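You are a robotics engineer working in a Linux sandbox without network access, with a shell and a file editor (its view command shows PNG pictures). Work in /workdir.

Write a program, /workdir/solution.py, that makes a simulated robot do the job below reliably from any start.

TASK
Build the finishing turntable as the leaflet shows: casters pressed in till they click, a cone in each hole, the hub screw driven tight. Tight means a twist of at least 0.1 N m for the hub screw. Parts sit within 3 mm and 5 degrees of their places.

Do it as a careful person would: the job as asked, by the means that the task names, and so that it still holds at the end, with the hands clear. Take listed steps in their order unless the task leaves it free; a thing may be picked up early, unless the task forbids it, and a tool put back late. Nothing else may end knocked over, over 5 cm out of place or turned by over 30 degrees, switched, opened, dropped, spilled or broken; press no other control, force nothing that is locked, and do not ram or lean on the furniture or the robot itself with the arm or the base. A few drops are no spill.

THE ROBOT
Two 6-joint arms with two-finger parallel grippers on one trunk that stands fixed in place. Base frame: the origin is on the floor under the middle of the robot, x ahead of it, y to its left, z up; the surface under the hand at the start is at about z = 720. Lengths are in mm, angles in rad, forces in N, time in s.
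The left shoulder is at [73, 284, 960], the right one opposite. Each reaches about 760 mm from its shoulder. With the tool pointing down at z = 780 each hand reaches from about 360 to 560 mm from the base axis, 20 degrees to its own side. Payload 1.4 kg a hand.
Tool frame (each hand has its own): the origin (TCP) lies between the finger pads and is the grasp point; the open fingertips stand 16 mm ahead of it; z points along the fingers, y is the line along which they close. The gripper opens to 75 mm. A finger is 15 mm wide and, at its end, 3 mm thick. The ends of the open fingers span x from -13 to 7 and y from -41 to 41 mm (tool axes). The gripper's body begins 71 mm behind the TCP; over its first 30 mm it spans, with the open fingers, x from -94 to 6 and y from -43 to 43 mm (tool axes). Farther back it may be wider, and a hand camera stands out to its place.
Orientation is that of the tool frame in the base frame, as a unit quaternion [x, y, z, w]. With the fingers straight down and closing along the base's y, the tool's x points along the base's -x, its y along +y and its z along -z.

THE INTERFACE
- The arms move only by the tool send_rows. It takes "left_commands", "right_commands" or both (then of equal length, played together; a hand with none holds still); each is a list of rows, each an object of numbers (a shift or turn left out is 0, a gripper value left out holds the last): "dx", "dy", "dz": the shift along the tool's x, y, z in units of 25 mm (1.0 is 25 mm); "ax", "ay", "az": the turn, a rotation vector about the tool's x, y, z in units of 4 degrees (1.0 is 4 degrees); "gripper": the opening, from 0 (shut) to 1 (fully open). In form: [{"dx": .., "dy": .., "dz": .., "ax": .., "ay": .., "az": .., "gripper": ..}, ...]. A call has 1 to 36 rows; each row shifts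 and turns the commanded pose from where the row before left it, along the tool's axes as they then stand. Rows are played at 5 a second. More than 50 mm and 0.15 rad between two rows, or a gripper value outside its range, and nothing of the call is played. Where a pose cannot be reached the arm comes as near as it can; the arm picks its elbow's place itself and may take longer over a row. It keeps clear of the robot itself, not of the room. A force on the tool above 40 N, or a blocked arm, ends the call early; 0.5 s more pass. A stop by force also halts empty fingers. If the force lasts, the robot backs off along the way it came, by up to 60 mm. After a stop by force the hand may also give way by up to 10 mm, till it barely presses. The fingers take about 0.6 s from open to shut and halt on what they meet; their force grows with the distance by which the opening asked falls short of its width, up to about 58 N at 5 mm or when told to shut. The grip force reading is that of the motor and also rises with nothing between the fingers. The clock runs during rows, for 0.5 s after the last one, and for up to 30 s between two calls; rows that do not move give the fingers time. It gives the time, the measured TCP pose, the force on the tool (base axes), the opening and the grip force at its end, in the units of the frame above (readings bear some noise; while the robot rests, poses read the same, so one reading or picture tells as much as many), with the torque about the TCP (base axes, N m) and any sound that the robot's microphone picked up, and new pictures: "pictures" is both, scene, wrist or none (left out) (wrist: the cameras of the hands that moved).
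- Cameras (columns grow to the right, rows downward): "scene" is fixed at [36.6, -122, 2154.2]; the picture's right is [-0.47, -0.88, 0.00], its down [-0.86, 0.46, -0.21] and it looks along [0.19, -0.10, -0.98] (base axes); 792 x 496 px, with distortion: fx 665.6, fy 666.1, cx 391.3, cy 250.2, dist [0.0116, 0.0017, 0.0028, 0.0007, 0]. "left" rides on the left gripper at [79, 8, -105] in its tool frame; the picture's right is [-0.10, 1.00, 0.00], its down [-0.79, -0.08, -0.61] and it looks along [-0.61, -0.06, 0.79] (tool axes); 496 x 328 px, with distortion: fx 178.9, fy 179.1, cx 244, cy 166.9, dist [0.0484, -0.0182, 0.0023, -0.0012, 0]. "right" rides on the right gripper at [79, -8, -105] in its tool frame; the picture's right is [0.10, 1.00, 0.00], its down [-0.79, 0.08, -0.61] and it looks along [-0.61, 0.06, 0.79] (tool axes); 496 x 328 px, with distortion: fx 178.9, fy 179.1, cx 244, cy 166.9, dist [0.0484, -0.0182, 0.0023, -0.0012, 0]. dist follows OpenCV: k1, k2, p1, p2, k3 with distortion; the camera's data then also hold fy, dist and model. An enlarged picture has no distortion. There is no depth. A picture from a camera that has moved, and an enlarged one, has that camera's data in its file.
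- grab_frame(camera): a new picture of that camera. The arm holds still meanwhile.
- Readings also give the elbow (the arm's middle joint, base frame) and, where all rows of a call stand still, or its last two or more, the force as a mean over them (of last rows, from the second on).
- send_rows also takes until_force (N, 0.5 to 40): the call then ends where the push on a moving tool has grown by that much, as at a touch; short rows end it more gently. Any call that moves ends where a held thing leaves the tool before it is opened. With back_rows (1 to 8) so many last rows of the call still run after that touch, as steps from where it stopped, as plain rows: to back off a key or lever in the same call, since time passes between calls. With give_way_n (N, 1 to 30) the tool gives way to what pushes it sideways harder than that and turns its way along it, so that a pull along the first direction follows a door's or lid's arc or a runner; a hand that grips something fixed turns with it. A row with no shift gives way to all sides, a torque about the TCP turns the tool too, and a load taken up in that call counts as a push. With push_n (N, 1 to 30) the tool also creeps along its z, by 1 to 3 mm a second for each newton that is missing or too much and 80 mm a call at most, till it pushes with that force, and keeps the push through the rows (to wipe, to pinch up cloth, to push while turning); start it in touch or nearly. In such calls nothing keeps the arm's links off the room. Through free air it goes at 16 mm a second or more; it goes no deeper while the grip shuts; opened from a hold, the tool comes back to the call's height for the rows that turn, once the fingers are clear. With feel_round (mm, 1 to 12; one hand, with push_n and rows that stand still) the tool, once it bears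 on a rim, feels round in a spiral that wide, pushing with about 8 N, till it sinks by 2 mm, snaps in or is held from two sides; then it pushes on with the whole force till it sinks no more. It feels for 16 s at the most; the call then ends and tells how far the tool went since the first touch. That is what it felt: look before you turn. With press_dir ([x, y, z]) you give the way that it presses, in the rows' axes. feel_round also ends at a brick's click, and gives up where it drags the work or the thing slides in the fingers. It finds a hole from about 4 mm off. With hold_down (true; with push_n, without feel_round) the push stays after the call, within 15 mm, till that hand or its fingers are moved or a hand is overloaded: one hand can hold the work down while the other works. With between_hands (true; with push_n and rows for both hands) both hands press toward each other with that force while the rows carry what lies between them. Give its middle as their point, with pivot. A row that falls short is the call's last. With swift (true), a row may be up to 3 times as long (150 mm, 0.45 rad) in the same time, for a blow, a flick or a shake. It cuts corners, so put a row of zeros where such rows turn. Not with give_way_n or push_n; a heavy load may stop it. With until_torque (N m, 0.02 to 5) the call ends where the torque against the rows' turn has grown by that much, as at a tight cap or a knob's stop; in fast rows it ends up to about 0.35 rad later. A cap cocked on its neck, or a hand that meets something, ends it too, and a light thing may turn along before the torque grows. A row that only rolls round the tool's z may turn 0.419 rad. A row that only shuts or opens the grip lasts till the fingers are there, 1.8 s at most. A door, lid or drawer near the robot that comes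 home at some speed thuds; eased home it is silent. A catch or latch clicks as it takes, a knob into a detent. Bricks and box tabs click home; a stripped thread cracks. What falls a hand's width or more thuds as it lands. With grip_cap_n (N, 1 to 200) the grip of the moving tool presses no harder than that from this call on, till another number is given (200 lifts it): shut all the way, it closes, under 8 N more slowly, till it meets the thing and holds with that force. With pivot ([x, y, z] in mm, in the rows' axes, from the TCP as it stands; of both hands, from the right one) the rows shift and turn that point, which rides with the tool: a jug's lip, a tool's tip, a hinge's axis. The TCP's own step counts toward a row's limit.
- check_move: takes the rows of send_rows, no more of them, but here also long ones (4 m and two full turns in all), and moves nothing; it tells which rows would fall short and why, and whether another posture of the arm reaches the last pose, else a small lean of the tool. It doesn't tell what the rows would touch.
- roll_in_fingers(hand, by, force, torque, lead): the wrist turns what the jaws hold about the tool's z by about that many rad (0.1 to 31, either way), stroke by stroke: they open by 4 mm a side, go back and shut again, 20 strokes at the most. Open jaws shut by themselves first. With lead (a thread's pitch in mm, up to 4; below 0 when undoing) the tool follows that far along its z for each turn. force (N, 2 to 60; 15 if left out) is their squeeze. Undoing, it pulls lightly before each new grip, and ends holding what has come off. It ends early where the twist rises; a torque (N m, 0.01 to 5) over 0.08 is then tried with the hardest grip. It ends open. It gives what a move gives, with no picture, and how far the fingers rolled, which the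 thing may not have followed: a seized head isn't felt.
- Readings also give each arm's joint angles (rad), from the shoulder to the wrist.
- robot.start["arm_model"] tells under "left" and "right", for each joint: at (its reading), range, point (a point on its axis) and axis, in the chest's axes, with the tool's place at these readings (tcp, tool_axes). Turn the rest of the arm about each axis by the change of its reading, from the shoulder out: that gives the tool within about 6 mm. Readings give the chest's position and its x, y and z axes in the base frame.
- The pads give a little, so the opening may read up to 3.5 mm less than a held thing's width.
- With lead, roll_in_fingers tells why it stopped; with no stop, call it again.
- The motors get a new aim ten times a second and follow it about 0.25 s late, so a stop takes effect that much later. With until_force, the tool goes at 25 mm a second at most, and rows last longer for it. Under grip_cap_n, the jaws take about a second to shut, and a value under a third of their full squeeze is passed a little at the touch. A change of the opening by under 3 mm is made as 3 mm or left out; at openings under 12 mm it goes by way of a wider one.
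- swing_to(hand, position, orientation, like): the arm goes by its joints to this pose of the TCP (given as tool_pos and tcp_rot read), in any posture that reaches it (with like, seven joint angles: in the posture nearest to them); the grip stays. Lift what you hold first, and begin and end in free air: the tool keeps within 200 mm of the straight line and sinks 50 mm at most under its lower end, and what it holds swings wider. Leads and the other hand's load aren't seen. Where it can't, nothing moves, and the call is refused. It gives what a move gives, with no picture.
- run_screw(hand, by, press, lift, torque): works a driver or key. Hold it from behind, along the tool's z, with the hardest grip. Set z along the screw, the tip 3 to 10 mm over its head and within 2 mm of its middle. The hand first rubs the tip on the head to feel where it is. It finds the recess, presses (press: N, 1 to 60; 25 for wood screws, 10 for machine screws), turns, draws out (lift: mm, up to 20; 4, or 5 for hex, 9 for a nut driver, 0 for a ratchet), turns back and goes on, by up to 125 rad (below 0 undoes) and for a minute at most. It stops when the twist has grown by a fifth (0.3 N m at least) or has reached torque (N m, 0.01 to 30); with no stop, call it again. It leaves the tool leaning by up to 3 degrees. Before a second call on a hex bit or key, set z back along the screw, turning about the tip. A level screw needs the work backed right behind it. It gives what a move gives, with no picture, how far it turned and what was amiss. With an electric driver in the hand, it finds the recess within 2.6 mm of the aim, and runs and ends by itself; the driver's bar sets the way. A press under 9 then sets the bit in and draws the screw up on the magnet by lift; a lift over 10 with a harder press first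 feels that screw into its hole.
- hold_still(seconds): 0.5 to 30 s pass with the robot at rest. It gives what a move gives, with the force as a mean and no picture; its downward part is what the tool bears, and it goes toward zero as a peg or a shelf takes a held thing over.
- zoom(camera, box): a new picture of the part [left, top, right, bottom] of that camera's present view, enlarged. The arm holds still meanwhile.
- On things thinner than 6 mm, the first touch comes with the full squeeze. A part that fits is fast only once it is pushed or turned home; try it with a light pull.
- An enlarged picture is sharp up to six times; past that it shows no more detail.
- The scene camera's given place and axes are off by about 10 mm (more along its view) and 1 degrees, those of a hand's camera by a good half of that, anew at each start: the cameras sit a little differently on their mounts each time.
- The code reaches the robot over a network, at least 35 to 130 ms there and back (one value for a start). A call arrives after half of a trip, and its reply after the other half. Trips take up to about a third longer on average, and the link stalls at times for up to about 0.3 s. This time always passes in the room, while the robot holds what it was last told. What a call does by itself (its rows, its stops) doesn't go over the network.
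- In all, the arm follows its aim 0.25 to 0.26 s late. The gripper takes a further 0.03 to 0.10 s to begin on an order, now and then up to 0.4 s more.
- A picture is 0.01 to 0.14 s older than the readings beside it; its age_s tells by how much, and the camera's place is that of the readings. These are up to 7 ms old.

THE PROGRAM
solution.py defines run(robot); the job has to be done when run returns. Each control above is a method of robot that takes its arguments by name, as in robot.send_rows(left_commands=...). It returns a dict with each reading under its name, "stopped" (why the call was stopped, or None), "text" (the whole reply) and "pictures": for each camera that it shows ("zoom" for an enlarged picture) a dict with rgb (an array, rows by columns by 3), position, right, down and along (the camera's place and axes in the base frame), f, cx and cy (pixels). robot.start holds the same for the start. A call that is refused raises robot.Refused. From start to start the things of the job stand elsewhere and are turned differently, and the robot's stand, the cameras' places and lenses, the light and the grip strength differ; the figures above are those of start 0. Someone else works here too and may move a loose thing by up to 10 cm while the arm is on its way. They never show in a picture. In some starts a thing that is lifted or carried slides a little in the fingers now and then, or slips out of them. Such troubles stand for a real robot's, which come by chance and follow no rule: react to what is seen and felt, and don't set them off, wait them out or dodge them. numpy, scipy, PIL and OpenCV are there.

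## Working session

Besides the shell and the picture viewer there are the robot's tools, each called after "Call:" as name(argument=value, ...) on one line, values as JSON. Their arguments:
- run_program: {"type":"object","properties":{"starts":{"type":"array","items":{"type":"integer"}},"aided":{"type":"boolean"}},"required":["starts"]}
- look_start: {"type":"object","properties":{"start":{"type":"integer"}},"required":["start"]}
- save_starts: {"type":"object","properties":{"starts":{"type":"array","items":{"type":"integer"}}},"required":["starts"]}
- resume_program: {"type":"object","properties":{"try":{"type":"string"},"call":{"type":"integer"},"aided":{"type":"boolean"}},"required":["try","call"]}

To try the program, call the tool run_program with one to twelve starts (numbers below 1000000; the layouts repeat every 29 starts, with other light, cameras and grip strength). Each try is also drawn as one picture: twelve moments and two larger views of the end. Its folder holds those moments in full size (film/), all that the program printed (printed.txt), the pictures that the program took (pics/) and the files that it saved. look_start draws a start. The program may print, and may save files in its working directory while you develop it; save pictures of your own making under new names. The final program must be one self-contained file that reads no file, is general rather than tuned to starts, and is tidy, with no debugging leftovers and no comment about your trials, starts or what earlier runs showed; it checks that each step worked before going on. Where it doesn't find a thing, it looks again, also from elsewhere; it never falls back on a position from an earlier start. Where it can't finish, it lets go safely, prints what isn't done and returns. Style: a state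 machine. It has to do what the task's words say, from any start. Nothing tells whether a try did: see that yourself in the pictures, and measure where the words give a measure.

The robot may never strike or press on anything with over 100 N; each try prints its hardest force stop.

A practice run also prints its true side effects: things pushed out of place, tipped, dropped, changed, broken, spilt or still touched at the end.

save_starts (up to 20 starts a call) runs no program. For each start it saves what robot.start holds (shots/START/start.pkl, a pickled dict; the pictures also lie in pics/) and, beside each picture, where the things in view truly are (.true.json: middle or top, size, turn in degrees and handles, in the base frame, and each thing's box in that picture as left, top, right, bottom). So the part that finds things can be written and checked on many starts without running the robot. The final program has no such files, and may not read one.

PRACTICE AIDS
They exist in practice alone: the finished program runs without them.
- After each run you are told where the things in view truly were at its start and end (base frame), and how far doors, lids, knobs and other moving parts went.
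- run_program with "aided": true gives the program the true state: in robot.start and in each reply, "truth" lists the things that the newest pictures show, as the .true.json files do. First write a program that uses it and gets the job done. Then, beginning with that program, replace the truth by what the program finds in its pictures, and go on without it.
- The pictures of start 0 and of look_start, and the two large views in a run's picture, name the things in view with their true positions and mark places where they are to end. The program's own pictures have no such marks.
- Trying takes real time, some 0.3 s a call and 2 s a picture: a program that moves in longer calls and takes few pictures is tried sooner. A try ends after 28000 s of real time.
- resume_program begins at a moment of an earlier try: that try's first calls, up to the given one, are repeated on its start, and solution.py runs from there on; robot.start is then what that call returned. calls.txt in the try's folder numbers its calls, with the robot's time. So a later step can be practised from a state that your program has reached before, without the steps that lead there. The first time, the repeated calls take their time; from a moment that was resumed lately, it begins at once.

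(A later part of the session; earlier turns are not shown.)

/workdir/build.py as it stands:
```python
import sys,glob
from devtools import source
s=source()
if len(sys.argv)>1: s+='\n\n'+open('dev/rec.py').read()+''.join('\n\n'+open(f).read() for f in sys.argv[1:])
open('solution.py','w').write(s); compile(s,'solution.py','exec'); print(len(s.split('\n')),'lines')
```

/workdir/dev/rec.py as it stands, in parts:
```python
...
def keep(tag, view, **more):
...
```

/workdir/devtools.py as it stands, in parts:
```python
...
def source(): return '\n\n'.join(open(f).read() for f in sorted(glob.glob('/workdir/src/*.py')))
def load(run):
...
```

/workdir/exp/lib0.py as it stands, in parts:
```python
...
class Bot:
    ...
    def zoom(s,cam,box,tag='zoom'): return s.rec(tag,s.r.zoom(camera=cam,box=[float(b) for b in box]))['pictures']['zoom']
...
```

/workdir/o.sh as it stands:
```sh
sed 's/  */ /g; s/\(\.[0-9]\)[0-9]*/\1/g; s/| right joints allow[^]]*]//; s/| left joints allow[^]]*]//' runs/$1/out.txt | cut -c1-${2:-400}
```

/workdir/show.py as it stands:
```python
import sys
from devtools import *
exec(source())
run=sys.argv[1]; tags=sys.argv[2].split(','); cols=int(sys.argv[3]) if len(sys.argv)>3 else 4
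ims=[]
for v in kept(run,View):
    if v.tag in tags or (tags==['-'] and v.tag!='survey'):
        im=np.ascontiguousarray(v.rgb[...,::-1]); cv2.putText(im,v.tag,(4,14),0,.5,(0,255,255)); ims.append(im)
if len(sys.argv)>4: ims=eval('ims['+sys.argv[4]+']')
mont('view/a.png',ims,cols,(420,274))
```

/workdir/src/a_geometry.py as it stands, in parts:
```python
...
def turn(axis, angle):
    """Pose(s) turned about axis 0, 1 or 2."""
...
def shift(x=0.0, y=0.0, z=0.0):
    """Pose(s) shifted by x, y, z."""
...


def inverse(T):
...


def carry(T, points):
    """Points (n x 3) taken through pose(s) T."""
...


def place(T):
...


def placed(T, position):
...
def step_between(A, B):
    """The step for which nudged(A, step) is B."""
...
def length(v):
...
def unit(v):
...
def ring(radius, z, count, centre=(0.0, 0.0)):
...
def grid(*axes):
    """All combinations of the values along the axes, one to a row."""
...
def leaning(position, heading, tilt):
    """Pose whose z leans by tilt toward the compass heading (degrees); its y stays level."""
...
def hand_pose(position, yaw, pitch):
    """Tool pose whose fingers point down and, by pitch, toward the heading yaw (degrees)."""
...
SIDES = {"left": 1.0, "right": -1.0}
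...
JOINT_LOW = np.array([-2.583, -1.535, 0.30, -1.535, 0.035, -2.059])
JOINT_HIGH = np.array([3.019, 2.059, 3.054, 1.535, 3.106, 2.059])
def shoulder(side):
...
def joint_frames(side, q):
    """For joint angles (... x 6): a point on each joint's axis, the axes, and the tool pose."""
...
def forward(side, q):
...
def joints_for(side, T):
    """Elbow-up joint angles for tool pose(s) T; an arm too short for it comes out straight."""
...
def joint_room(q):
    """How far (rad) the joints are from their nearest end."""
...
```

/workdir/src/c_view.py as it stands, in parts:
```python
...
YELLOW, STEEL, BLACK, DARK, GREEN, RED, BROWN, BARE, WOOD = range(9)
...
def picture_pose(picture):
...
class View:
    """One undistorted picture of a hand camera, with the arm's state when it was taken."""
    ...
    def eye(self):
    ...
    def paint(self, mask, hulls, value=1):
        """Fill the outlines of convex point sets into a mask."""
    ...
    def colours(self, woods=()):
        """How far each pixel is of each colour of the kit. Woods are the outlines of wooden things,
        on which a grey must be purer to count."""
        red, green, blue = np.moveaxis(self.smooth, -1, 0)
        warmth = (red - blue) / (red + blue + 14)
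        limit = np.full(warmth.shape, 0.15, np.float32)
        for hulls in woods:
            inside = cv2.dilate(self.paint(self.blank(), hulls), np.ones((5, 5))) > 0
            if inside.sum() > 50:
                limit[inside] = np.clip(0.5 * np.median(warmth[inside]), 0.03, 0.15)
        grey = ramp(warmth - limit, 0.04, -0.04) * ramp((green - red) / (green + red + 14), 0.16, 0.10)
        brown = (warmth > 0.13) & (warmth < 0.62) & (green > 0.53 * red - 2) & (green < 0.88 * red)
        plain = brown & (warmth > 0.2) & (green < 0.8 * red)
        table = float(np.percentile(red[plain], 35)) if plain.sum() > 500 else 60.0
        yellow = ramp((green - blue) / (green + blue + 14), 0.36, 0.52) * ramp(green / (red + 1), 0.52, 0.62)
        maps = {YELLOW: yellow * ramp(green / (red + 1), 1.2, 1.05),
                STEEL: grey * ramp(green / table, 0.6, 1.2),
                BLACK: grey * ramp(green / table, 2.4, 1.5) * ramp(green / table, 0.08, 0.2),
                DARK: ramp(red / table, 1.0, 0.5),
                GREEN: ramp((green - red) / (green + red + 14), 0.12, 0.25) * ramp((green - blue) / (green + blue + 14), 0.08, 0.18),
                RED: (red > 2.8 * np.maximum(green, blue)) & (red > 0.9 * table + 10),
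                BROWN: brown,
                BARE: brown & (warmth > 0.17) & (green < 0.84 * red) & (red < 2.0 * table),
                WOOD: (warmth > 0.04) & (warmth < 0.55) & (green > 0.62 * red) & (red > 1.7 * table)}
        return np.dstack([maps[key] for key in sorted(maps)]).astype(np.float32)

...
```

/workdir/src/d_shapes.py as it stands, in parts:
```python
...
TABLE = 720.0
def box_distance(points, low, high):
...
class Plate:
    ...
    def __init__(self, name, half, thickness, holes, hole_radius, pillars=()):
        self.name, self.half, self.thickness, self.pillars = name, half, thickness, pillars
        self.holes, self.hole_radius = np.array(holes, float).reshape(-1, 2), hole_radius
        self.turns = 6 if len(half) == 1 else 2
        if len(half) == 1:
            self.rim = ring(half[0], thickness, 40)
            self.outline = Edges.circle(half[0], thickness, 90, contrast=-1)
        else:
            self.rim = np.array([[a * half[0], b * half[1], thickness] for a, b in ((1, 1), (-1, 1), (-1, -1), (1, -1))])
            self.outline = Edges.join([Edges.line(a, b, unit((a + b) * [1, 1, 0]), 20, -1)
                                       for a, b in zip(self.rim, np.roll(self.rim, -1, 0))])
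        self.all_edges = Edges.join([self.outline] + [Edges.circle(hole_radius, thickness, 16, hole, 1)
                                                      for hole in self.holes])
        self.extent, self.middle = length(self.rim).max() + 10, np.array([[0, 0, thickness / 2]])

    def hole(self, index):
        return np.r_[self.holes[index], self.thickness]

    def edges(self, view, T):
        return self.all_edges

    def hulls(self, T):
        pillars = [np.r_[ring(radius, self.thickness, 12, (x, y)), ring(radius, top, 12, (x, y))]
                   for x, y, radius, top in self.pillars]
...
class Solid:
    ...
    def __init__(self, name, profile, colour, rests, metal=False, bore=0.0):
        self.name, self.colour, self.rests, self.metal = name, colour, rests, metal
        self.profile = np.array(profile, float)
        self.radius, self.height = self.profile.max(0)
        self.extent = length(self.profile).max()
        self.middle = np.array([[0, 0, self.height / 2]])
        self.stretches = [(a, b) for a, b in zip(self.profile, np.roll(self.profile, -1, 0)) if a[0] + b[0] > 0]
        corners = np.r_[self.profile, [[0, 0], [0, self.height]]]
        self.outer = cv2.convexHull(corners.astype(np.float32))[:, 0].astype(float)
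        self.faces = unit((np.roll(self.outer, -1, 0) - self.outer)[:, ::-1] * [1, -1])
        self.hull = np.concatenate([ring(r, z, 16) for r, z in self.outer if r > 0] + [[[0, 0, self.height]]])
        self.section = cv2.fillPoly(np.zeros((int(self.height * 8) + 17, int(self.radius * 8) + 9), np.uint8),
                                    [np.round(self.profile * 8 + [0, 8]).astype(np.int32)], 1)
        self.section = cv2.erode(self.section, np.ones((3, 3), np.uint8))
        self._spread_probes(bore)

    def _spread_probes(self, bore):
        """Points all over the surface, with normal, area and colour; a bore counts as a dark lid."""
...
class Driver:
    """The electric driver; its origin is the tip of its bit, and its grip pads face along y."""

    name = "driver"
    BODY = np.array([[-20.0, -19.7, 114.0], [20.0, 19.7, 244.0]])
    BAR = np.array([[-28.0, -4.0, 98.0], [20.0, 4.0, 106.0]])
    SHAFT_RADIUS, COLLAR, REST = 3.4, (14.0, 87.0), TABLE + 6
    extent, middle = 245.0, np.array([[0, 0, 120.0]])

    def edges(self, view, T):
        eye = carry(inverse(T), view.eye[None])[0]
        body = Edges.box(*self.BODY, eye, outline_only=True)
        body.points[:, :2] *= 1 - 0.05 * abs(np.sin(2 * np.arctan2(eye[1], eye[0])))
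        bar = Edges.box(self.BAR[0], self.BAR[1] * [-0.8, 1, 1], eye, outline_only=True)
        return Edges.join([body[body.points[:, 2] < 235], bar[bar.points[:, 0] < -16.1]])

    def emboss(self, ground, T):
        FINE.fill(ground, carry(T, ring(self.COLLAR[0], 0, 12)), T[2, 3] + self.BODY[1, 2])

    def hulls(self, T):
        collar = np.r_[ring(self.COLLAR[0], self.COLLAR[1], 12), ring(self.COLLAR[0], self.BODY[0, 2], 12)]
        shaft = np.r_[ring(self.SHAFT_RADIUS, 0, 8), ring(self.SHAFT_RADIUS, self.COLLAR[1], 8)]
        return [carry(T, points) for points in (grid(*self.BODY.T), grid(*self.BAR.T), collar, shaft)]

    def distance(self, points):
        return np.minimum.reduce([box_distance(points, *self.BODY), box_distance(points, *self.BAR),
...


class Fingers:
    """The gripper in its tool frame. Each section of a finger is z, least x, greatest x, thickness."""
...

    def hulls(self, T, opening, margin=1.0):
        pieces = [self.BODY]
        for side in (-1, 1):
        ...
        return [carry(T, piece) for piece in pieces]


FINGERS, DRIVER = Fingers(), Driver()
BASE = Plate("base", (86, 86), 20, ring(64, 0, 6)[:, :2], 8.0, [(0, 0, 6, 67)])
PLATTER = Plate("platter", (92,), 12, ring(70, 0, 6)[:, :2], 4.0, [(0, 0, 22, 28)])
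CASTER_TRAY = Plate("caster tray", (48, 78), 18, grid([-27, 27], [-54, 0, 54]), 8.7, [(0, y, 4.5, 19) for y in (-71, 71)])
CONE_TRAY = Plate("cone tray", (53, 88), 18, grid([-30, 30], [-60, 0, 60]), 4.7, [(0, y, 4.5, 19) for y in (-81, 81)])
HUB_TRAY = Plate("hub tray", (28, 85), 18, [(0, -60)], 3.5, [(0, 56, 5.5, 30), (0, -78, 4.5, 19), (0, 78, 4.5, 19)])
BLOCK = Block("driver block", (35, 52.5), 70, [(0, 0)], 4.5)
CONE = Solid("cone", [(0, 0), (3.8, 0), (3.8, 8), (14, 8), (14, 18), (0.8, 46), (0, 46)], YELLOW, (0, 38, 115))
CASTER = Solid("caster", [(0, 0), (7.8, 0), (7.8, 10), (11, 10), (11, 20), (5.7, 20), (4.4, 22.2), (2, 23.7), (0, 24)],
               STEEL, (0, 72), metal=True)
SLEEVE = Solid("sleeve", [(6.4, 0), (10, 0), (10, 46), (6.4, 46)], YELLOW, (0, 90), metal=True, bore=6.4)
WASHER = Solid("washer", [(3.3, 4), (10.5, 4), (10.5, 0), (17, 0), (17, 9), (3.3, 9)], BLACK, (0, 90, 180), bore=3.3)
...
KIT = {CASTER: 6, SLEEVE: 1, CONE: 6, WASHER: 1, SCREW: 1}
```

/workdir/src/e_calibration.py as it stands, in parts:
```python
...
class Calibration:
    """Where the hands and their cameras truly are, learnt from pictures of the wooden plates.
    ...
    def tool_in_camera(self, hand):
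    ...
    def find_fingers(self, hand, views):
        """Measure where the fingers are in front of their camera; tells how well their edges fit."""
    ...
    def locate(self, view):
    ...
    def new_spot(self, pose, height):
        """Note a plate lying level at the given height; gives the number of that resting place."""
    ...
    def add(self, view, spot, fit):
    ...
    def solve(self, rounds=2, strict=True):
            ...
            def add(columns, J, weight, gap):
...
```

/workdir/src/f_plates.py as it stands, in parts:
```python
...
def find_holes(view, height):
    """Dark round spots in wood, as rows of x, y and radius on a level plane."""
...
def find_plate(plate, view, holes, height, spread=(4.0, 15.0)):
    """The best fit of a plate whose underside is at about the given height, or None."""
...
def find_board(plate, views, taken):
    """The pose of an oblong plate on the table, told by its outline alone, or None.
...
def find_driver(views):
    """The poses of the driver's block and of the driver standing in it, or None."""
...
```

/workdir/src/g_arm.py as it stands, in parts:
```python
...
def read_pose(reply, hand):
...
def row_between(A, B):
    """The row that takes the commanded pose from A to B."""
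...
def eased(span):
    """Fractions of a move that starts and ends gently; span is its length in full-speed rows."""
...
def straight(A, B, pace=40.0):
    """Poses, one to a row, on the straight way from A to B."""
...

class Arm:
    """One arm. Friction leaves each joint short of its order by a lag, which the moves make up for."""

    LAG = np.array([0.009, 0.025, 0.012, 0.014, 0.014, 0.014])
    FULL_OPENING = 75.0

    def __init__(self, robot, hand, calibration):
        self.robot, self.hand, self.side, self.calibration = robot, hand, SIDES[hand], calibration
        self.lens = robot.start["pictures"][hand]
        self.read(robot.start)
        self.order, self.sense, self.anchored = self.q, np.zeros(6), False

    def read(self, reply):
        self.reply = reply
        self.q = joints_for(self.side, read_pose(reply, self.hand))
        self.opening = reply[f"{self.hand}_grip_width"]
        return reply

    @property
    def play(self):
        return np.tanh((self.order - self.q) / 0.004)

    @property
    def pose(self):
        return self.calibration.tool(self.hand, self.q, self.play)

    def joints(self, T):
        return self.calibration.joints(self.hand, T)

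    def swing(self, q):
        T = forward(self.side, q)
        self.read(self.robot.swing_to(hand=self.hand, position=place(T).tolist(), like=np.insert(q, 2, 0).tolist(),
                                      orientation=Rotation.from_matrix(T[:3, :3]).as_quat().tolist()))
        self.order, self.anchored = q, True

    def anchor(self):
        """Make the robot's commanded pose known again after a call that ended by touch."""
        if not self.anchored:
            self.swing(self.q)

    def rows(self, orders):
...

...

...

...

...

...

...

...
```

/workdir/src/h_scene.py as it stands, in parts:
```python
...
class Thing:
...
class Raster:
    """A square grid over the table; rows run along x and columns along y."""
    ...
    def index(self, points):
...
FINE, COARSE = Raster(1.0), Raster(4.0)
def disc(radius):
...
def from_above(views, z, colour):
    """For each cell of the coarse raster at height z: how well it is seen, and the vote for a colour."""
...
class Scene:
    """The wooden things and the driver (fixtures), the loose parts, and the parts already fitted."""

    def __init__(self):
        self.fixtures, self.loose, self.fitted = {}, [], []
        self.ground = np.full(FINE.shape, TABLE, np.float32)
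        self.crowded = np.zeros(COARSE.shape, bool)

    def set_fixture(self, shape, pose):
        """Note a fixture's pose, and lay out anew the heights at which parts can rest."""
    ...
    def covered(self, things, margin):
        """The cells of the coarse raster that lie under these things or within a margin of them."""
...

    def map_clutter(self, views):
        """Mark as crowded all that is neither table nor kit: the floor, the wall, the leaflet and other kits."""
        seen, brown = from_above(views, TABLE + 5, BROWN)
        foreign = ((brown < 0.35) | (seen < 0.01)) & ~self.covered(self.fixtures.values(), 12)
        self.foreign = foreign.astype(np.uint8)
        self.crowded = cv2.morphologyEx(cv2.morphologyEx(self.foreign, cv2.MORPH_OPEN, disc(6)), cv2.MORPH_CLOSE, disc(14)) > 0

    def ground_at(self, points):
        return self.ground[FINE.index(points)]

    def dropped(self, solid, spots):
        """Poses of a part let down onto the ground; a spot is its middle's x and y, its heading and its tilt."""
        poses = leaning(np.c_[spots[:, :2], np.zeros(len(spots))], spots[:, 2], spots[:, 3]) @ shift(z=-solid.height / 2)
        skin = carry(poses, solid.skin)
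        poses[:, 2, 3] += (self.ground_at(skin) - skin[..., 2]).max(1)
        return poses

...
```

View /workdir/view/a.png

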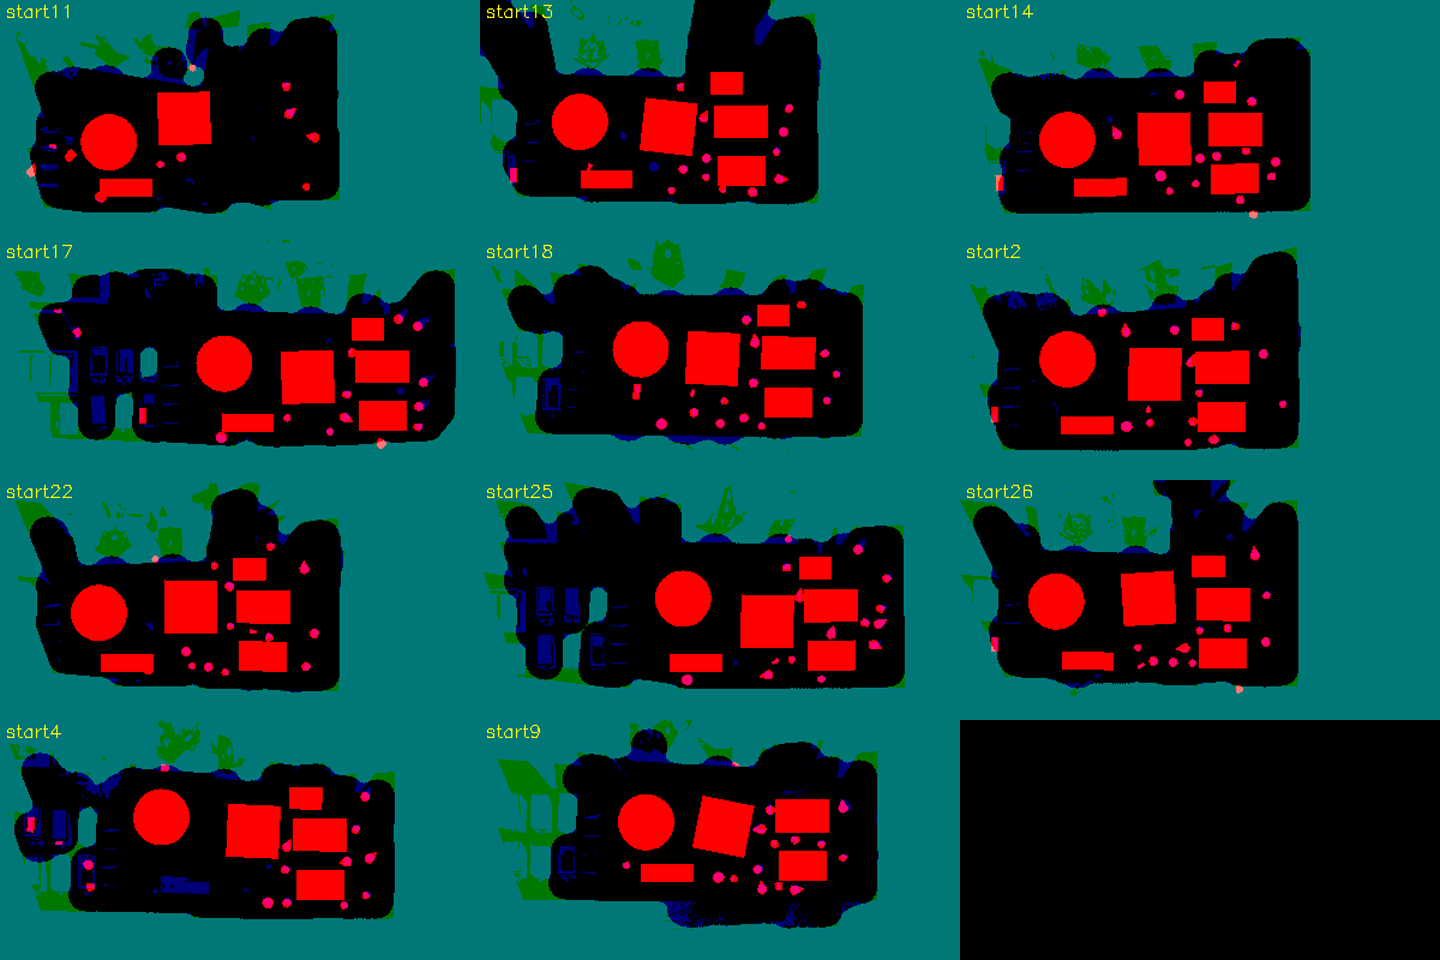

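```bash
cd /workdir && python - <<'E'
s=open('/workdir/src/d_shapes.py').read()
s=s.replace('''    def hulls(self, T, opening, margin=1.0):''','''    def spheres(self, opening):
        """The whole hand as rows of x, y, z and radius."""
        balls = []
        for z in (14.5, 10.5, 6.5, 2, -3, -8, -14, -21, -30, -42, -58):
            low, high, thickness = (np.interp(-z, -self.SECTIONS[:, 0], self.SECTIONS[:, k]) for k in (1, 2, 3))
            across = np.linspace(low + thickness / 2, high - thickness / 2, 4)
            balls.append(grid(across, np.array([-0.5, 0.5]) * (opening + thickness), [z], [thickness / 2]))
        return np.concatenate(balls + [grid([-82, -57, -32, -7], [-50, -25, 0, 25, 50], [-86], [16]),
                                       grid([-44], [0], [-120, -155, -190], [40]),
                                       grid([10, 35, 60], [0], [-125], [15]), [[86, 0, -114, 26]]])

    def hulls(self, T, opening, margin=1.0):''')
s=s.replace('''FINGERS, DRIVER = Fingers(), Driver()''','''class Balls:
    """Spheres given as rows of x, y, z and radius."""

    def __init__(self, spheres):
        self.spheres, self.middle = spheres, spheres[:, :3].mean(0)[None]
        self.extent = (length(spheres[:, :3] - self.middle) + spheres[:, 3]).max()

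    def distance(self, points):
        return np.minimum.reduce([length(points - ball[:3]) - ball[3] for ball in self.spheres])


FINGERS, DRIVER = Fingers(), Driver()''')
s=s.replace('''        self.extent, self.middle = length(self.rim).max() + 10, np.array([[0, 0, thickness / 2]])
''','''        self.extent, self.middle = length(self.rim).max() + 10, np.array([[0, 0, thickness / 2]])
        self.spheres = np.c_[ring(half[0] - thickness / 2, thickness / 2, 36), np.full(36, thickness / 2)]
''')
s=s.replace('''        self._spread_probes(bore)
''','''        self.spheres = np.c_[self.hull[::2], np.zeros(len(self.hull[::2]))]
        self._spread_probes(bore)
''')
s=s.replace('''    extent, middle = 245.0, np.array([[0, 0, 120.0]])
''','''    extent, middle = 245.0, np.array([[0, 0, 120.0]])
    spheres = np.r_[grid([0], [0], np.arange(3.4, 87, 8), [SHAFT_RADIUS]), grid([0], [0], [110, 140, 170, 200, 225], [29])]
''')
open('/workdir/src/d_shapes.py','w').write(s)

s=open('/workdir/src/c_view.py').read()
s=s.replace('''                BROWN: brown,''','''                BROWN: brown & ((warmth < 0.5) | (red < 2.0 * table)),''')
open('/workdir/src/c_view.py','w').write(s)

s=open('/workdir/src/h_scene.py').read()
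s=s.replace('''        self.fixtures, self.loose, self.fitted = {}, [], []
        self.ground = np.full(FINE.shape, TABLE, np.float32)
        self.crowded = np.zeros(COARSE.shape, bool)
''','''        self.fixtures, self.loose, self.fitted, self.arms = {}, [], [], {}
        self.ground = np.full(FINE.shape, TABLE, np.float32)
        self.crowded, self.clutter = np.zeros(COARSE.shape, bool), np.full(COARSE.shape, TABLE)
        self.wall = Raster.LOW[1]

    def distance(self, points, skip=()):
        """How far points are from everything but the things to skip; exact only up to 50 mm."""
        nearest = np.minimum.reduce([points[..., 2] - self.clutter[COARSE.index(points)], points[..., 1] - self.wall,
                                     box_distance(points, *self.SHELF)])
        low, high = points.reshape(-1, 3).min(0), points.reshape(-1, 3).max(0)
        for thing in [*self.fixtures.values(), *self.loose, *self.fitted, *self.arms.values()]:
            middle, reach = thing.middle, thing.shape.extent + 50
            if thing not in skip and box_distance(middle, low, high) < reach:
                close = ((points - middle) ** 2).sum(-1) < reach ** 2
                nearest[close] = np.minimum(nearest[close], thing.distance(points[close]))
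        return nearest
''')
s=s.replace('''the loose parts, and the parts already fitted."""
''','''the loose parts, and the parts already fitted."""

    SHELF = ((-200, -600, 833), (170, 600, 893))
''')
a=s.index('    def map_clutter'); b=s.index('    def ground_at')
s=s[:a]+'''    def map_clutter(self, views):
        """Mark as crowded all that is neither table nor kit: the floor, the wall, the leaflet and other kits.
        The deeper in such a patch, the taller it may be."""
        seen, brown = from_above(views, TABLE + 5, BROWN)
        foreign = (((brown < 0.35) | (seen < 0.01)) & ~self.covered(self.fixtures.values(), 12)).astype(np.uint8)
        broad = cv2.morphologyEx(foreign, cv2.MORPH_OPEN, disc(6))
        self.crowded = cv2.morphologyEx(broad | foreign & cv2.dilate(broad, disc(20)) & self.ahead(foreign), cv2.MORPH_CLOSE, disc(10)) > 0
        self.crowded &= ~self.covered(self.fixtures.values(), 12)
        near, far = COARSE.index(np.array([[290, 0], [560, 0]]))[0]
        standing = self.crowded.astype(np.uint8)
        standing[:near] = standing[near]
        depth = COARSE.cell * cv2.distanceTransform(standing, cv2.DIST_L2, 5)
        self.clutter = TABLE + np.minimum(45 * cv2.dilate(standing, disc(1)) + 2 * depth, 300)
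        self.wall = COARSE.LOW[1] + COARSE.cell * np.median(standing[near:far].argmin(1)) - 75

'''.replace(''' | foreign & cv2.dilate(broad, disc(20)) & self.ahead(foreign)''','')+s[b:]
open('/workdir/src/h_scene.py','w').write(s)

s=open('/workdir/src/g_arm.py').read()
a=s.index('class Arm:')
s=s[:a]+'''class Arm:
    """One arm. Friction leaves each joint short of its order by a lag, and a force on the tool bends
    the soft joints; the orders make up for both."""

    LAG = np.array([0.009, 0.025, 0.012, 0.014, 0.014, 0.014])
    STIFFNESS = np.array([100.0, 100.0, 115.0, 13.0, 13.0, 13.0])
    FULL_OPENING = 75.0

    def __init__(self, robot, hand, calibration):
        self.robot, self.hand, self.side, self.calibration = robot, hand, SIDES[hand], calibration
        self.lens = robot.start["pictures"][hand]
        self.held, self.weight = None, 0.0
        self.read(robot.start)
        self.order, self.anchored = self.q, False

    def read(self, reply):
        self.reply = reply
        self.q = joints_for(self.side, read_pose(reply, self.hand))
        self.opening = reply[f"{self.hand}_grip_width"]
        return reply

    def torques(self, q, force, point):
        """Joint torques (N m) that exert a force (base axes) at a point (tool axes)."""
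        points, axes, tool = joint_frames(self.side, q)
        return 1e-3 * (np.cross(carry(tool, np.array([point], float)) - points, force) * axes).sum(-1)

    def bearing(self, q):
        """Joint torques that bear the held thing."""
        return self.torques(q, [0, 0, self.weight], self.held.middle if self.held else (0, 0, 0))

    def sag(self, q):
        return -self.calibration.values[self.hand][6:12] * self.bearing(q)

    def play(self, q):
        return np.tanh((self.order - q - self.bearing(q) / self.STIFFNESS) / 0.004)

    def tool(self, q, play=0.0):
        return self.calibration.tool(self.hand, q + self.sag(q), play)

    @property
    def pose(self):
        return self.tool(self.q, self.play(self.q))

    def joints(self, T):
        q = self.calibration.joints(self.hand, T)
        return q - self.sag(q)

    def swing(self, q):
        T = forward(self.side, q)
        self.read(self.robot.swing_to(hand=self.hand, position=place(T).tolist(), like=np.insert(q, 2, 0).tolist(),
                                      orientation=Rotation.from_matrix(T[:3, :3]).as_quat().tolist()))
        self.order, self.anchored = q, True

    def anchor(self):
        """Make the robot's commanded pose known again after a call that ended by touch."""
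        if not self.anchored:
            self.swing(self.q + self.bearing(self.q) / self.STIFFNESS)

    def rows(self, orders):
        rows, last = [], self.order
        for order in orders:
            step = step_between(forward(self.side, last), forward(self.side, order))
            count = int(max(length(step[3:]) / 47, length(step[:3]) / 0.143)) + 1
            poses = forward(self.side, np.linspace(last, order, count + 1))
            rows += [row_between(A, B) for A, B in zip(poses, poses[1:])]
            last = order
        return rows

    def send(self, orders, opening=None, **options):
        """Play joint orders, one to a row."""
        rows = self.rows(np.clip(orders, JOINT_LOW, JOINT_HIGH))
        if opening is not None:
            rows[0]["gripper"] = float(np.clip(opening / self.FULL_OPENING, 0, 1))
        for first in range(0, len(rows), 36):
            self.read(self.robot.send_rows(**{f"{self.hand}_commands": rows[first:first + 36]}, **options))
            if self.reply["stopped"] or "push_n" in options:
                self.order, self.anchored = self.q, False
                return self.reply
        self.order = np.clip(orders[-1], JOINT_LOW, JOINT_HIGH)
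        return self.reply

    def orders_along(self, path):
        """Orders that take the joints truly along a path of joint angles."""
        bearing, slack = self.bearing(self.q) / self.STIFFNESS, self.calibration.slack(self.hand)
        lag = self.LAG + slack + 0.2 * abs(bearing)
        held, order, orders = self.q - slack * self.play(self.q), self.order - bearing, []
        for q in path:
            moving, sense = abs(q - held) > 0.0006, np.sign(q - held)
            if not orders:
                orders.append(np.where(moving, held + 0.8 * lag * sense, order) + bearing)
            order, held = np.where(moving, q + lag * sense, order), np.where(moving, q, held)
            orders.append(order + self.bearing(q) / self.STIFFNESS)
        return orders

    def follow(self, path, opening=None, **options):
        self.anchor()
        return self.send(self.orders_along(path), opening, **options)

    def move(self, T, pace=40.0, opening=None, **options):
        return self.follow(self.joints(straight(self.pose, T, pace)), opening, **options)

    def rest(self, rows=1, opening=None, **options):
        return self.send([self.order] * rows, opening, **options)

    def look(self, target, radius):
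        """An enlarged picture of the surroundings of a point."""
        camera = self.pose @ inverse(self.calibration.tool_in_camera(self.hand))
        local = carry(inverse(camera), np.array([target], float))[0]
        size = np.array(self.lens["rgb"].shape[1::-1])
        half = np.clip(self.lens["f"] * radius / local[2], size[1] / 12, size[1] / 2) * size / size[1]
        middle = np.clip(local[:2] / local[2] * self.lens["f"] + [self.lens["cx"], self.lens["cy"]], half, size - half)
        return self.picture(np.r_[middle - half, middle + half])

    def picture(self, box):
        picture = self.robot.zoom(camera=self.hand, box=[float(edge) for edge in box])["pictures"]["zoom"]
        q = joints_for(self.side, picture_pose(picture) @ inverse(self.calibration.nominal[self.hand]))
        view = View(picture, self.hand, q + self.sag(q), self.play(q), self.opening)
        self.calibration.locate(view)
        if self.held:
            view.paint(view.clear, self.held.shape.hulls(view.tool @ self.held.pose), 0)
        return view
'''
open('/workdir/src/g_arm.py','w').write(s)
E
cat > src/j_pilot.py <<'E'
# ---------------------------------------------------------------- finding ways for an arm

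class Trouble(Exception):
    """A step didn't work out; the text says what was seen or felt."""


class Pilot(Arm):
    """An arm that keeps clear of what the scene holds."""

    def __init__(self, robot, hand, calibration, scene):
        super().__init__(robot, hand, calibration)
        self.scene = scene
        self.parked = joints_for(self.side, hand_pose([300, 370 * self.side, 1060], 0, 20))

    def forearm(self, q):
        points = joint_frames(self.side, q)[0]
        return points[..., 3:4, :] + (points[..., 2:3, :] - points[..., 3:4, :]) * np.linspace(0, 1, 6)[:, None]

    def note_place(self):
        """Enter this arm in the scene, for the other one to keep clear of."""
        hand = np.array([[-12, 0, -15, 50], [-44, 0, -80, 85], [-44, 0, -170, 50], [80, 0, -115, 35]], float)
        spheres = [np.c_[carry(self.pose, hand[:, :3]), hand[:, 3]], np.c_[self.forearm(self.q), np.full(6, 50)]]
        self.scene.arms[self.hand] = Thing(Balls(np.concatenate(spheres)), np.eye(4))

    def clearance(self, q, opening, skip=(), held=None):
        """How far the hand, the forearm and a held thing are from anything else, at joint angles (n x 6)."""
        spheres, skip = FINGERS.spheres(opening), [*skip, self.scene.arms.get(self.hand)]
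        if held:
            spheres = np.r_[spheres, np.c_[carry(held.pose, held.shape.spheres[:, :3]), held.shape.spheres[:, 3]]]
        hand = self.scene.distance(carry(self.tool(q), spheres[:, :3]), skip) - spheres[:, 3]
        return np.minimum(hand.min(-1), self.scene.distance(self.forearm(q), skip).min(-1) - 45)

    def reaches(self, T, room=0.06):
        """Joint angles for poses, and which of them are truly within reach."""
        q = self.joints(T)
        return q, (joint_room(q) > room) & (length(place(self.tool(q)) - place(T)) < 1.0)

    def between(self, a, b):
        step = step_between(forward(self.side, a), forward(self.side, b))
        span = max(length(step[3:]) / 42, length(step[:3]) / 0.125, abs(b - a).max() / 0.125)
        return a + eased(span)[:, None] * (b - a)

    def escape(self, q, height):
        """A path from joint angles to a pose that much higher, drawn in where the arm is too short."""
        T = self.tool(q)
        inward = unit((shoulder(self.side) - place(T)) * [1, 1, 0])
        for draw in (0.0, 0.3, 0.7, 1.2):
            for rise in (1.0, 0.7):
                path, fine = self.reaches(straight(T, shift(*height * (draw * inward + [0, 0, rise])) @ T), 0.0)
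                if fine.all():
                    return path
        return np.array([q])

    def route(self, goal, opening):
        """The lowest way to the goal's joint angles that keeps clear, and by how much it does."""
        ends = np.array([self.q, goal])
        tight = self.clearance(ends, opening, held=self.held)
        heights, best = place(self.tool(ends))[:, 2], None
        for level in [0, *range(810, 1200, 45)]:
            up, down = (self.escape(q, level - z) if level > z + 10 else np.array([q]) for q, z in zip(ends, heights))
            path = np.concatenate([up[len(up) < 2:], self.between(up[-1], down[-1]), down[-2::-1], [goal]])
            dense = np.concatenate([path, (path[1:] + path[:-1]) / 2])
            gone = length(place(self.tool(dense))[:, None] - place(self.tool(ends)))
            needed = np.minimum((np.minimum(tight, 30) - 3 + 0.25 * np.maximum(gone - 25, 0)).min(1), 28)
            spare = (self.clearance(dense, opening, held=self.held) - needed).min()
            if best is None or spare > best[1]:
                best = path, spare
            if spare >= 0:
                break
        return best

    def travel(self, goal, opening=None):
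        """Go round all obstacles to the goal's joint angles."""
        path, spare = self.route(goal, max(self.opening, opening or 0))
        if spare < -15:
            raise Trouble(f"the {self.hand} arm has no clear way")
        stopped = self.follow(path, opening)["stopped"]
        self.note_place()
        if stopped:
            raise Trouble(f"the {self.hand} arm was stopped on its way: {stopped}")

    def park(self):
        if abs(self.q - self.parked).max() > 0.1:
            self.travel(self.parked)

    def viewpoint(self, target, distance, slant=25.0, unlike=(), margin=25.0, skip=()):
        """Joint angles and cost of the best pose to see a point from about that far and at that slant from
        the vertical, if possible from another direction than the views that it should be unlike."""
        bearing = np.degrees(np.arctan2(*(target - shoulder(self.side))[1::-1]))
        yaw, pitch, stretch = grid(bearing + np.arange(-100, 101, 20), np.arange(-25, 66, 10), [1, 1.3, 1.7, 2.3]).T
        T = hand_pose(np.zeros(3), yaw, pitch)
        camera = place(inverse(self.calibration.tool_in_camera(self.hand)))
        sight = T[:, :3, :3] @ [-0.26, 0, 0.966]
        T = placed(T, target - sight * distance * stretch[:, None] - T[:, :3, :3] @ camera)
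        q, fine = self.reaches(T)
        cost = abs(np.degrees(np.arccos(-sight[:, 2])) - slant) / 15 + 2.5 * np.log(stretch) + 0.4 * abs(q - self.q).max(1)
        for view in unlike:
            cost += np.maximum(40 - np.degrees(np.arccos(np.clip(sight @ unit(target - view.eye), -1, 1))), 0) / 7
        for k in [k for k in np.argsort(cost) if fine[k]][:60]:
            line = target - sight[k] * np.arange(35, distance * stretch[k] - 20, 12)[:, None]
            if self.scene.distance(line, [*skip, self.scene.arms.get(self.hand)]).min() > 8 \
                    and self.clearance(q[k:k + 1], self.opening, held=self.held)[0] > margin:
                return q[k], cost[k]
        return None, np.inf
E
cat > src/k_cell.py <<'E'
# ---------------------------------------------------------------- the robot at its table

class Cell:
    """Both arms and all that they know of the table."""

    STATIONS = ((300, 380, -3), (420, 300, 8), (500, 380, 20), (500, 130, 20), (400, 60, 8), (300, 140, -3))
    STATION_HEIGHT, TILES = 1005, ((28, 0, 244, 143), (244, 0, 460, 143))
    HOLED = (BASE, PLATTER, CASTER_TRAY, CONE_TRAY)

    def __init__(self, robot):
        start = robot.start
        self.robot, self.scene = robot, Scene()
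        self.calibration = Calibration({hand: inverse(read_pose(start, hand)) @ picture_pose(start["pictures"][hand])
                                        for hand in SIDES})
        self.arms = {hand: Pilot(robot, hand, self.calibration, self.scene) for hand in SIDES}
        self.spots, self.survey = {}, []

    def other(self, arm):
        return self.arms["left" if arm.hand == "right" else "right"]

    def sweep(self, height=0.0):
        """Pictures of the whole table from high above it."""
        views = []
        for arm in self.arms.values():
            self.other(arm).park()
            for x, y, pitch in self.STATIONS:
                pose = hand_pose([x, y * arm.side, self.STATION_HEIGHT + height], 0, pitch)
                arm.follow(arm.between(arm.q, joints_for(arm.side, pose)), arm.FULL_OPENING)
                views += [arm.picture(tile) for tile in self.TILES]
            arm.park()
        return views

    def view_of(self, arm, target, distance, radius, opening=None, **wishes):
        """A picture of a point from a well-chosen place, or None if the arm has none."""
        q = arm.viewpoint(target, distance, **wishes)[0]
        if q is None:
            return None
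        arm.travel(q, opening)
        return arm.look(target, radius)

    def calibrate(self, views):
        """Learn the arms' errors from the plates that these views show, and place those plates in the scene."""
        calibration = self.calibration
        self.survey += views
        for hand in {view.hand for view in views}:
            calibration.find_fingers(hand, [view for view in self.survey if view.hand == hand][-9:])
        for view in views:
            calibration.locate(view)
            holes = find_holes(view, TABLE + 18)
            for plate in self.HOLED:
                fit = find_plate(plate, view, holes, TABLE)
                if fit:
                    if plate not in self.spots:
                        self.spots[plate] = calibration.new_spot(fit.pose, TABLE)
                    fit.pose = plate.turned_like(fit.pose, calibration.spots[self.spots[plate]])
                    calibration.add(view, self.spots[plate], fit)
        calibration.solve(3, strict=False)
        calibration.solve(2)
        for view in self.survey:
            calibration.locate(view)
        for plate, spot in self.spots.items():
            self.scene.set_fixture(plate, calibration.spots[spot])

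    def place_fixtures(self):
        """Find the trays and the driver in the survey, and map what else stands about."""
        scene = self.scene
        for tray in (CASTER_TRAY, CONE_TRAY, HUB_TRAY):
            if tray not in self.spots:
                scene.fixtures.pop(tray, None)
                pose = find_board(tray, self.survey, scene.covered(scene.fixtures.values(), 4))
                if pose is not None:
                    scene.set_fixture(tray, pose)
        for shape, pose in zip((BLOCK, DRIVER), find_driver(self.survey) or ()):
            scene.set_fixture(shape, pose)
        scene.map_clutter(self.survey)

    def study_base(self):
        """Look at the base with both hands from several sides, which ties the arms to each other."""
        target = carry(self.scene.fixtures[BASE].pose, BASE.hole(0)[None] * [0, 0, 1])[0]
        for arm in self.arms.values():
            views = []
            for slant, opening in ((30, 42), (30, 20), (45, 68), (10, 75)):
                view = self.view_of(arm, target, 320, 125, opening, slant=slant, unlike=views, margin=60)
                views += [view] if view else []
            arm.park()
            self.calibrate(views)
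E
python - <<'E'
s=open('/workdir/src/d_shapes.py').read()
s=s.replace('''    def hole(self, index):
        return np.r_[self.holes[index], self.thickness]
''','''    def hole(self, index):
        return np.r_[self.holes[index], self.thickness]

    def turned_like(self, T, other):
        """Of the poses that look the same as T, the one nearest to the other."""
        poses = T @ turn(2, 2 * np.pi * np.arange(self.turns) / self.turns)
        return poses[(poses[:, :3, 0] @ other[:3, 0]).argmax()]
''')
open('/workdir/src/d_shapes.py','w').write(s)
E
cat > exp/common.py <<'E'
NAMES={'painting cone':CONE,'ball caster':CASTER,'bronze sleeve':SLEEVE,'hub washer':WASHER}
SHAPES={s.name:s for s in (BASE,PLATTER,CASTER_TRAY,CONE_TRAY,HUB_TRAY,BLOCK,DRIVER,*KIT)}
def save_cell(c,name='cell.pkl'):
    cal=c.calibration; sc=c.scene; L=lambda ts:[(t.shape.name,t.pose) for t in ts]
    _pk.dump((cal.values,cal.fingers,cal.nominal,L(sc.fixtures.values()),L(sc.loose),L(sc.fitted),sc.crowded,sc.clutter,sc.wall),open(name,'wb'))
def setup(robot):
    c=Cell(robot); t0=_time.process_time()
    for a in c.arms.values(): a.swing(a.parked); a.note_place()
    c.calibrate(c.sweep()); c.place_fixtures(); print('swept',robot.t,_time.process_time()-t0,[s.name for s in c.scene.fixtures])
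    c.study_base(); c.place_fixtures(); cal=c.calibration
    G=np.array([step_between(cal.spots[s],cal.camera(h,q,pl)@Z) for h,q,pl,s,Z,I in cal.sightings])
    print('calibrated',robot.t,_time.process_time()-t0,[(h[0],s) for h,q,pl,s,Z,I in cal.sightings].__repr__().translate({ord(k):None for k in "(',) "}),np.degrees(G[:,:3]).std(0),G[:,3:].std(0),'wall',c.scene.wall,len(c.scene.fixtures))
    for v in c.survey: keep('survey',v)
    save_cell(c); return c
def truth_frame(c,truth):
    t={t['name']:t for t in truth}; A=np.array([complex(*t['turntable '+n]['centre'][:2]) for n in('base','platter')])
    B=np.array([complex(*place(c.scene.fixtures[s].pose)[:2]) for s in(BASE,PLATTER)]); f=(B[1]-B[0])/(A[1]-A[0])
    return shift(B[0].real,B[0].imag)@turn(2,np.angle(f))@shift(-A[0].real,-A[0].imag)
E
cat > exp/e9.py <<'E'
import json,os,glob
def go(robot):
    c=setup(robot); n=int(os.getcwd().split('start')[-1])%29
    tr=_pk.load(open('/workdir/truths.pkl','rb'))[n]; F=truth_frame(c,tr); sc=c.scene; todo=[]
    for t in tr:
        if t['name'] in NAMES:
            s=NAMES[t['name']]; p=carry(F,np.array([t['centre']]))[0]
            th=Thing(s,leaning(p,t['yaw'],t['tilt'])@shift(z=-s.height/2)); th.t=t; sc.loose.append(th)
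    seen=set()
    for th in sc.loose:
        key=(th.shape.name,th.t['tilt']>5,th.middle[2]>750)
        if key in seen and th.middle[0]<640: continue
        seen.add(key); P=th.middle; a=c.arms['left' if P[1]>0 else 'right']; c.other(a).park(); V=[]
        for d,r in ((230,85),(200,45)):
            v=c.view_of(a,P,d,r,50,slant=30,unlike=V,skip=[th])
            if v: V.append(v); keep('close',v,name=th.shape.name,at=P,tilt=th.t['tilt'])
        print(key,P.round(),[(round(length(v.eye-P)),round(np.degrees(np.arccos(unit(v.eye-P)[2])))) for v in V],robot.t)
    for a in c.arms.values(): a.park()
E
python - <<'E'
import json,glob,pickle
T={}
for n in range(29):
    L=[]
    for f in sorted(glob.glob(f'/workdir/shots/{n}/pics/*.true.json'))[::-1]:
        for t in json.load(open(f))['things']:
            if not any(u['name']==t['name'] and u['centre']==t['centre'] for u in L): L.append(t)
    T[n]=L; print(n,len([t for t in L if t['name'] in('painting cone','ball caster','bronze sleeve','hub washer','turntable base','turntable platter')]),end='; ')
pickle.dump(T,open('/workdir/truths.pkl','wb'))
E
python build.py exp/common.py exp/e9.py && python - <<'E'
from devtools import *
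exec(source())
for x,y,p in Cell.STATIONS+((300,370,20),):
    T=hand_pose([x,y,1005 if p!=20 or x>300 else 1060],0,p); q=joints_for(1,T); print(q,joint_room(q),length(place(forward(1,q))-place(T)))
E
```

```text
0 16; 1 16; 2 16; 3 16; 4 16; 5 16; 6 16; 7 16; 8 16; 9 16; 10 16; 11 16; 12 16; 13 16; 14 16; 15 16; 16 16; 17 16; 18 16; 19 16; 20 16; 21 16; 22 16; 23 16; 24 16; 25 16; 26 16; 27 16; 28 16; 1600 lines
[-0.27  0.14  1.59  1.46  1.58 -0.27] 0.07028565094908568 1.797546735911271e-13
[-0.    0.4   1.23  1.37  1.57  0.  ] 0.16240639472131257 2.8421709430404007e-13
[-0.19  0.57  0.98  1.24  1.51 -0.18] 0.2910115829913906 3.457650183405701e-13
[0.38 0.74 0.69 1.38 1.7  0.36] 0.15644777152909906 5.684341886080802e-14
[0.59 0.68 0.78 1.56 1.65 0.58] -0.021339177440544477 1.3406493525361332e-13
[0.5  0.25 1.45 1.48 1.55 0.5 ] 0.050936346174500935 1.2710574864626038e-13
[-0.3  -0.18  1.66  1.33  1.47 -0.29] 0.20960160694683805 0.0
```

```bash
cd /workdir && sed -i 's/(400, 60, 8), (300, 140, -3))/(390, 80, 13), (300, 150, -2))/' src/k_cell.py && python build.py exp/common.py exp/e9.py
```

```text
1600 lines
```

Call:
run_program(starts=[11], aided=true)

```text
start 11: the program ran to its end; ended at 165 s after 76 calls; force stops 0; side effects: none; picture: runs/013_start11/film.png
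truly, at the start (base frame, mm): turntable base middle [518.0, 102.0, 753.0], turned -179.0 degrees; bronze sleeve middle [250.0, 181.0, 743.0], turned -91.0 degrees; turntable platter middle [438.0, 353.0, 734.0], turned -50.0 degrees; hub washer middle [254.0, 380.0, 735.0], turned -127.0 degrees; painting cone middle [307.0, 84.0, 743.0], turned -165.0 degrees; painting cone middle [390.0, 113.0, 743.0], turned 27.0 degrees; painting cone middle [381.0, -5.0, 743.0], turned -177.0 degrees; painting cone middle [406.0, -326.0, 743.0], turned 118.0 degrees; painting cone middle [492.0, -261.0, 743.0], turned -24.0 degrees; painting cone middle [396.0, -144.0, 743.0], turned -22.0 degrees; ball caster middle [438.0, -33.0, 732.0], turned -40.0 degrees; ball caster middle [343.0, -289.0, 732.0], turned -66.0 degrees; ball caster middle [363.0, 181.0, 732.0], turned -22.0 degrees; ball caster middle [241.0, 37.0, 732.0], turned -123.0 degrees; ball caster middle [571.0, -247.0, 732.0], turned -123.0 degrees; ball caster middle [247.0, -297.0, 732.0], turned 132.0 degrees
truly, at the end (base frame, mm): turntable base middle [518.0, 102.0, 753.0], turned -179.0 degrees; bronze sleeve middle [250.0, 181.0, 743.0], turned -91.0 degrees; turntable platter middle [438.0, 353.0, 734.0], turned -50.0 degrees; hub washer middle [254.0, 380.0, 735.0], turned -127.0 degrees; painting cone middle [342.0, 169.0, 739.0], turned 142.0 degrees; painting cone middle [390.0, 113.0, 743.0], turned 27.0 degrees; painting cone middle [381.0, -5.0, 743.0], turned -177.0 degrees; painting cone middle [406.0, -326.0, 743.0], turned 118.0 degrees; painting cone middle [492.0, -261.0, 743.0], turned -24.0 degrees; painting cone middle [396.0, -144.0, 743.0], turned -22.0 degrees; ball caster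 middle [438.0, -33.0, 732.0], turned -40.0 degrees; ball caster middle [343.0, -289.0, 732.0], turned -66.0 degrees; ball caster middle [363.0, 181.0, 732.0], turned -21.0 degrees; ball caster middle [241.0, 37.0, 732.0], turned -123.0 degrees; ball caster middle [571.0, -247.0, 732.0], turned -123.0 degrees; ball caster middle [247.0, -297.0, 732.0], turned 132.0 degrees
solution.py:1430: RuntimeWarning: invalid value encountered in arccos
  cost = abs(np.degrees(np.arccos(-sight[:, 2])) - slant) / 15 + 2.5 * np.log(stretch) + 0.4 * abs(q - self.q).max(1)
```

```bash
cd /workdir; sed -i 's/np.degrees(np.arccos(-sight\[:, 2\]))/np.degrees(np.arccos(np.minimum(-sight[:, 2], 1)))/' src/j_pilot.py; sh o.sh 013_start11; python show.py 013_start11 close 4
```

```text
swept 36.0 11.9 ['base', 'platter', 'cone tray', 'caster tray', 'hub tray', 'driver block', 'driver']
calibrated 99.0 27.2 [l0l1l0l2l0l3l1r3r2r2r0r2r0r3l0l0l0l0r0r0r0r0] [0.0 0.1 0.0] [0.4 0.3 0.4] wall -475.0 7
('sleeve', False, np.False_) [239. 184. 743.] [(229, 20), (261, 30)] 120.5
('washer', True, np.False_) [242. 383. 735.] [(234, 20), (259, 30)] 132.4
('cone', False, np.False_) [297. 87. 743.] [(229, 31), (196, 30)] 143.7
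('caster', False, np.False_) [428. -29. 732.] [(227, 30), (201, 31)] 160.5
```

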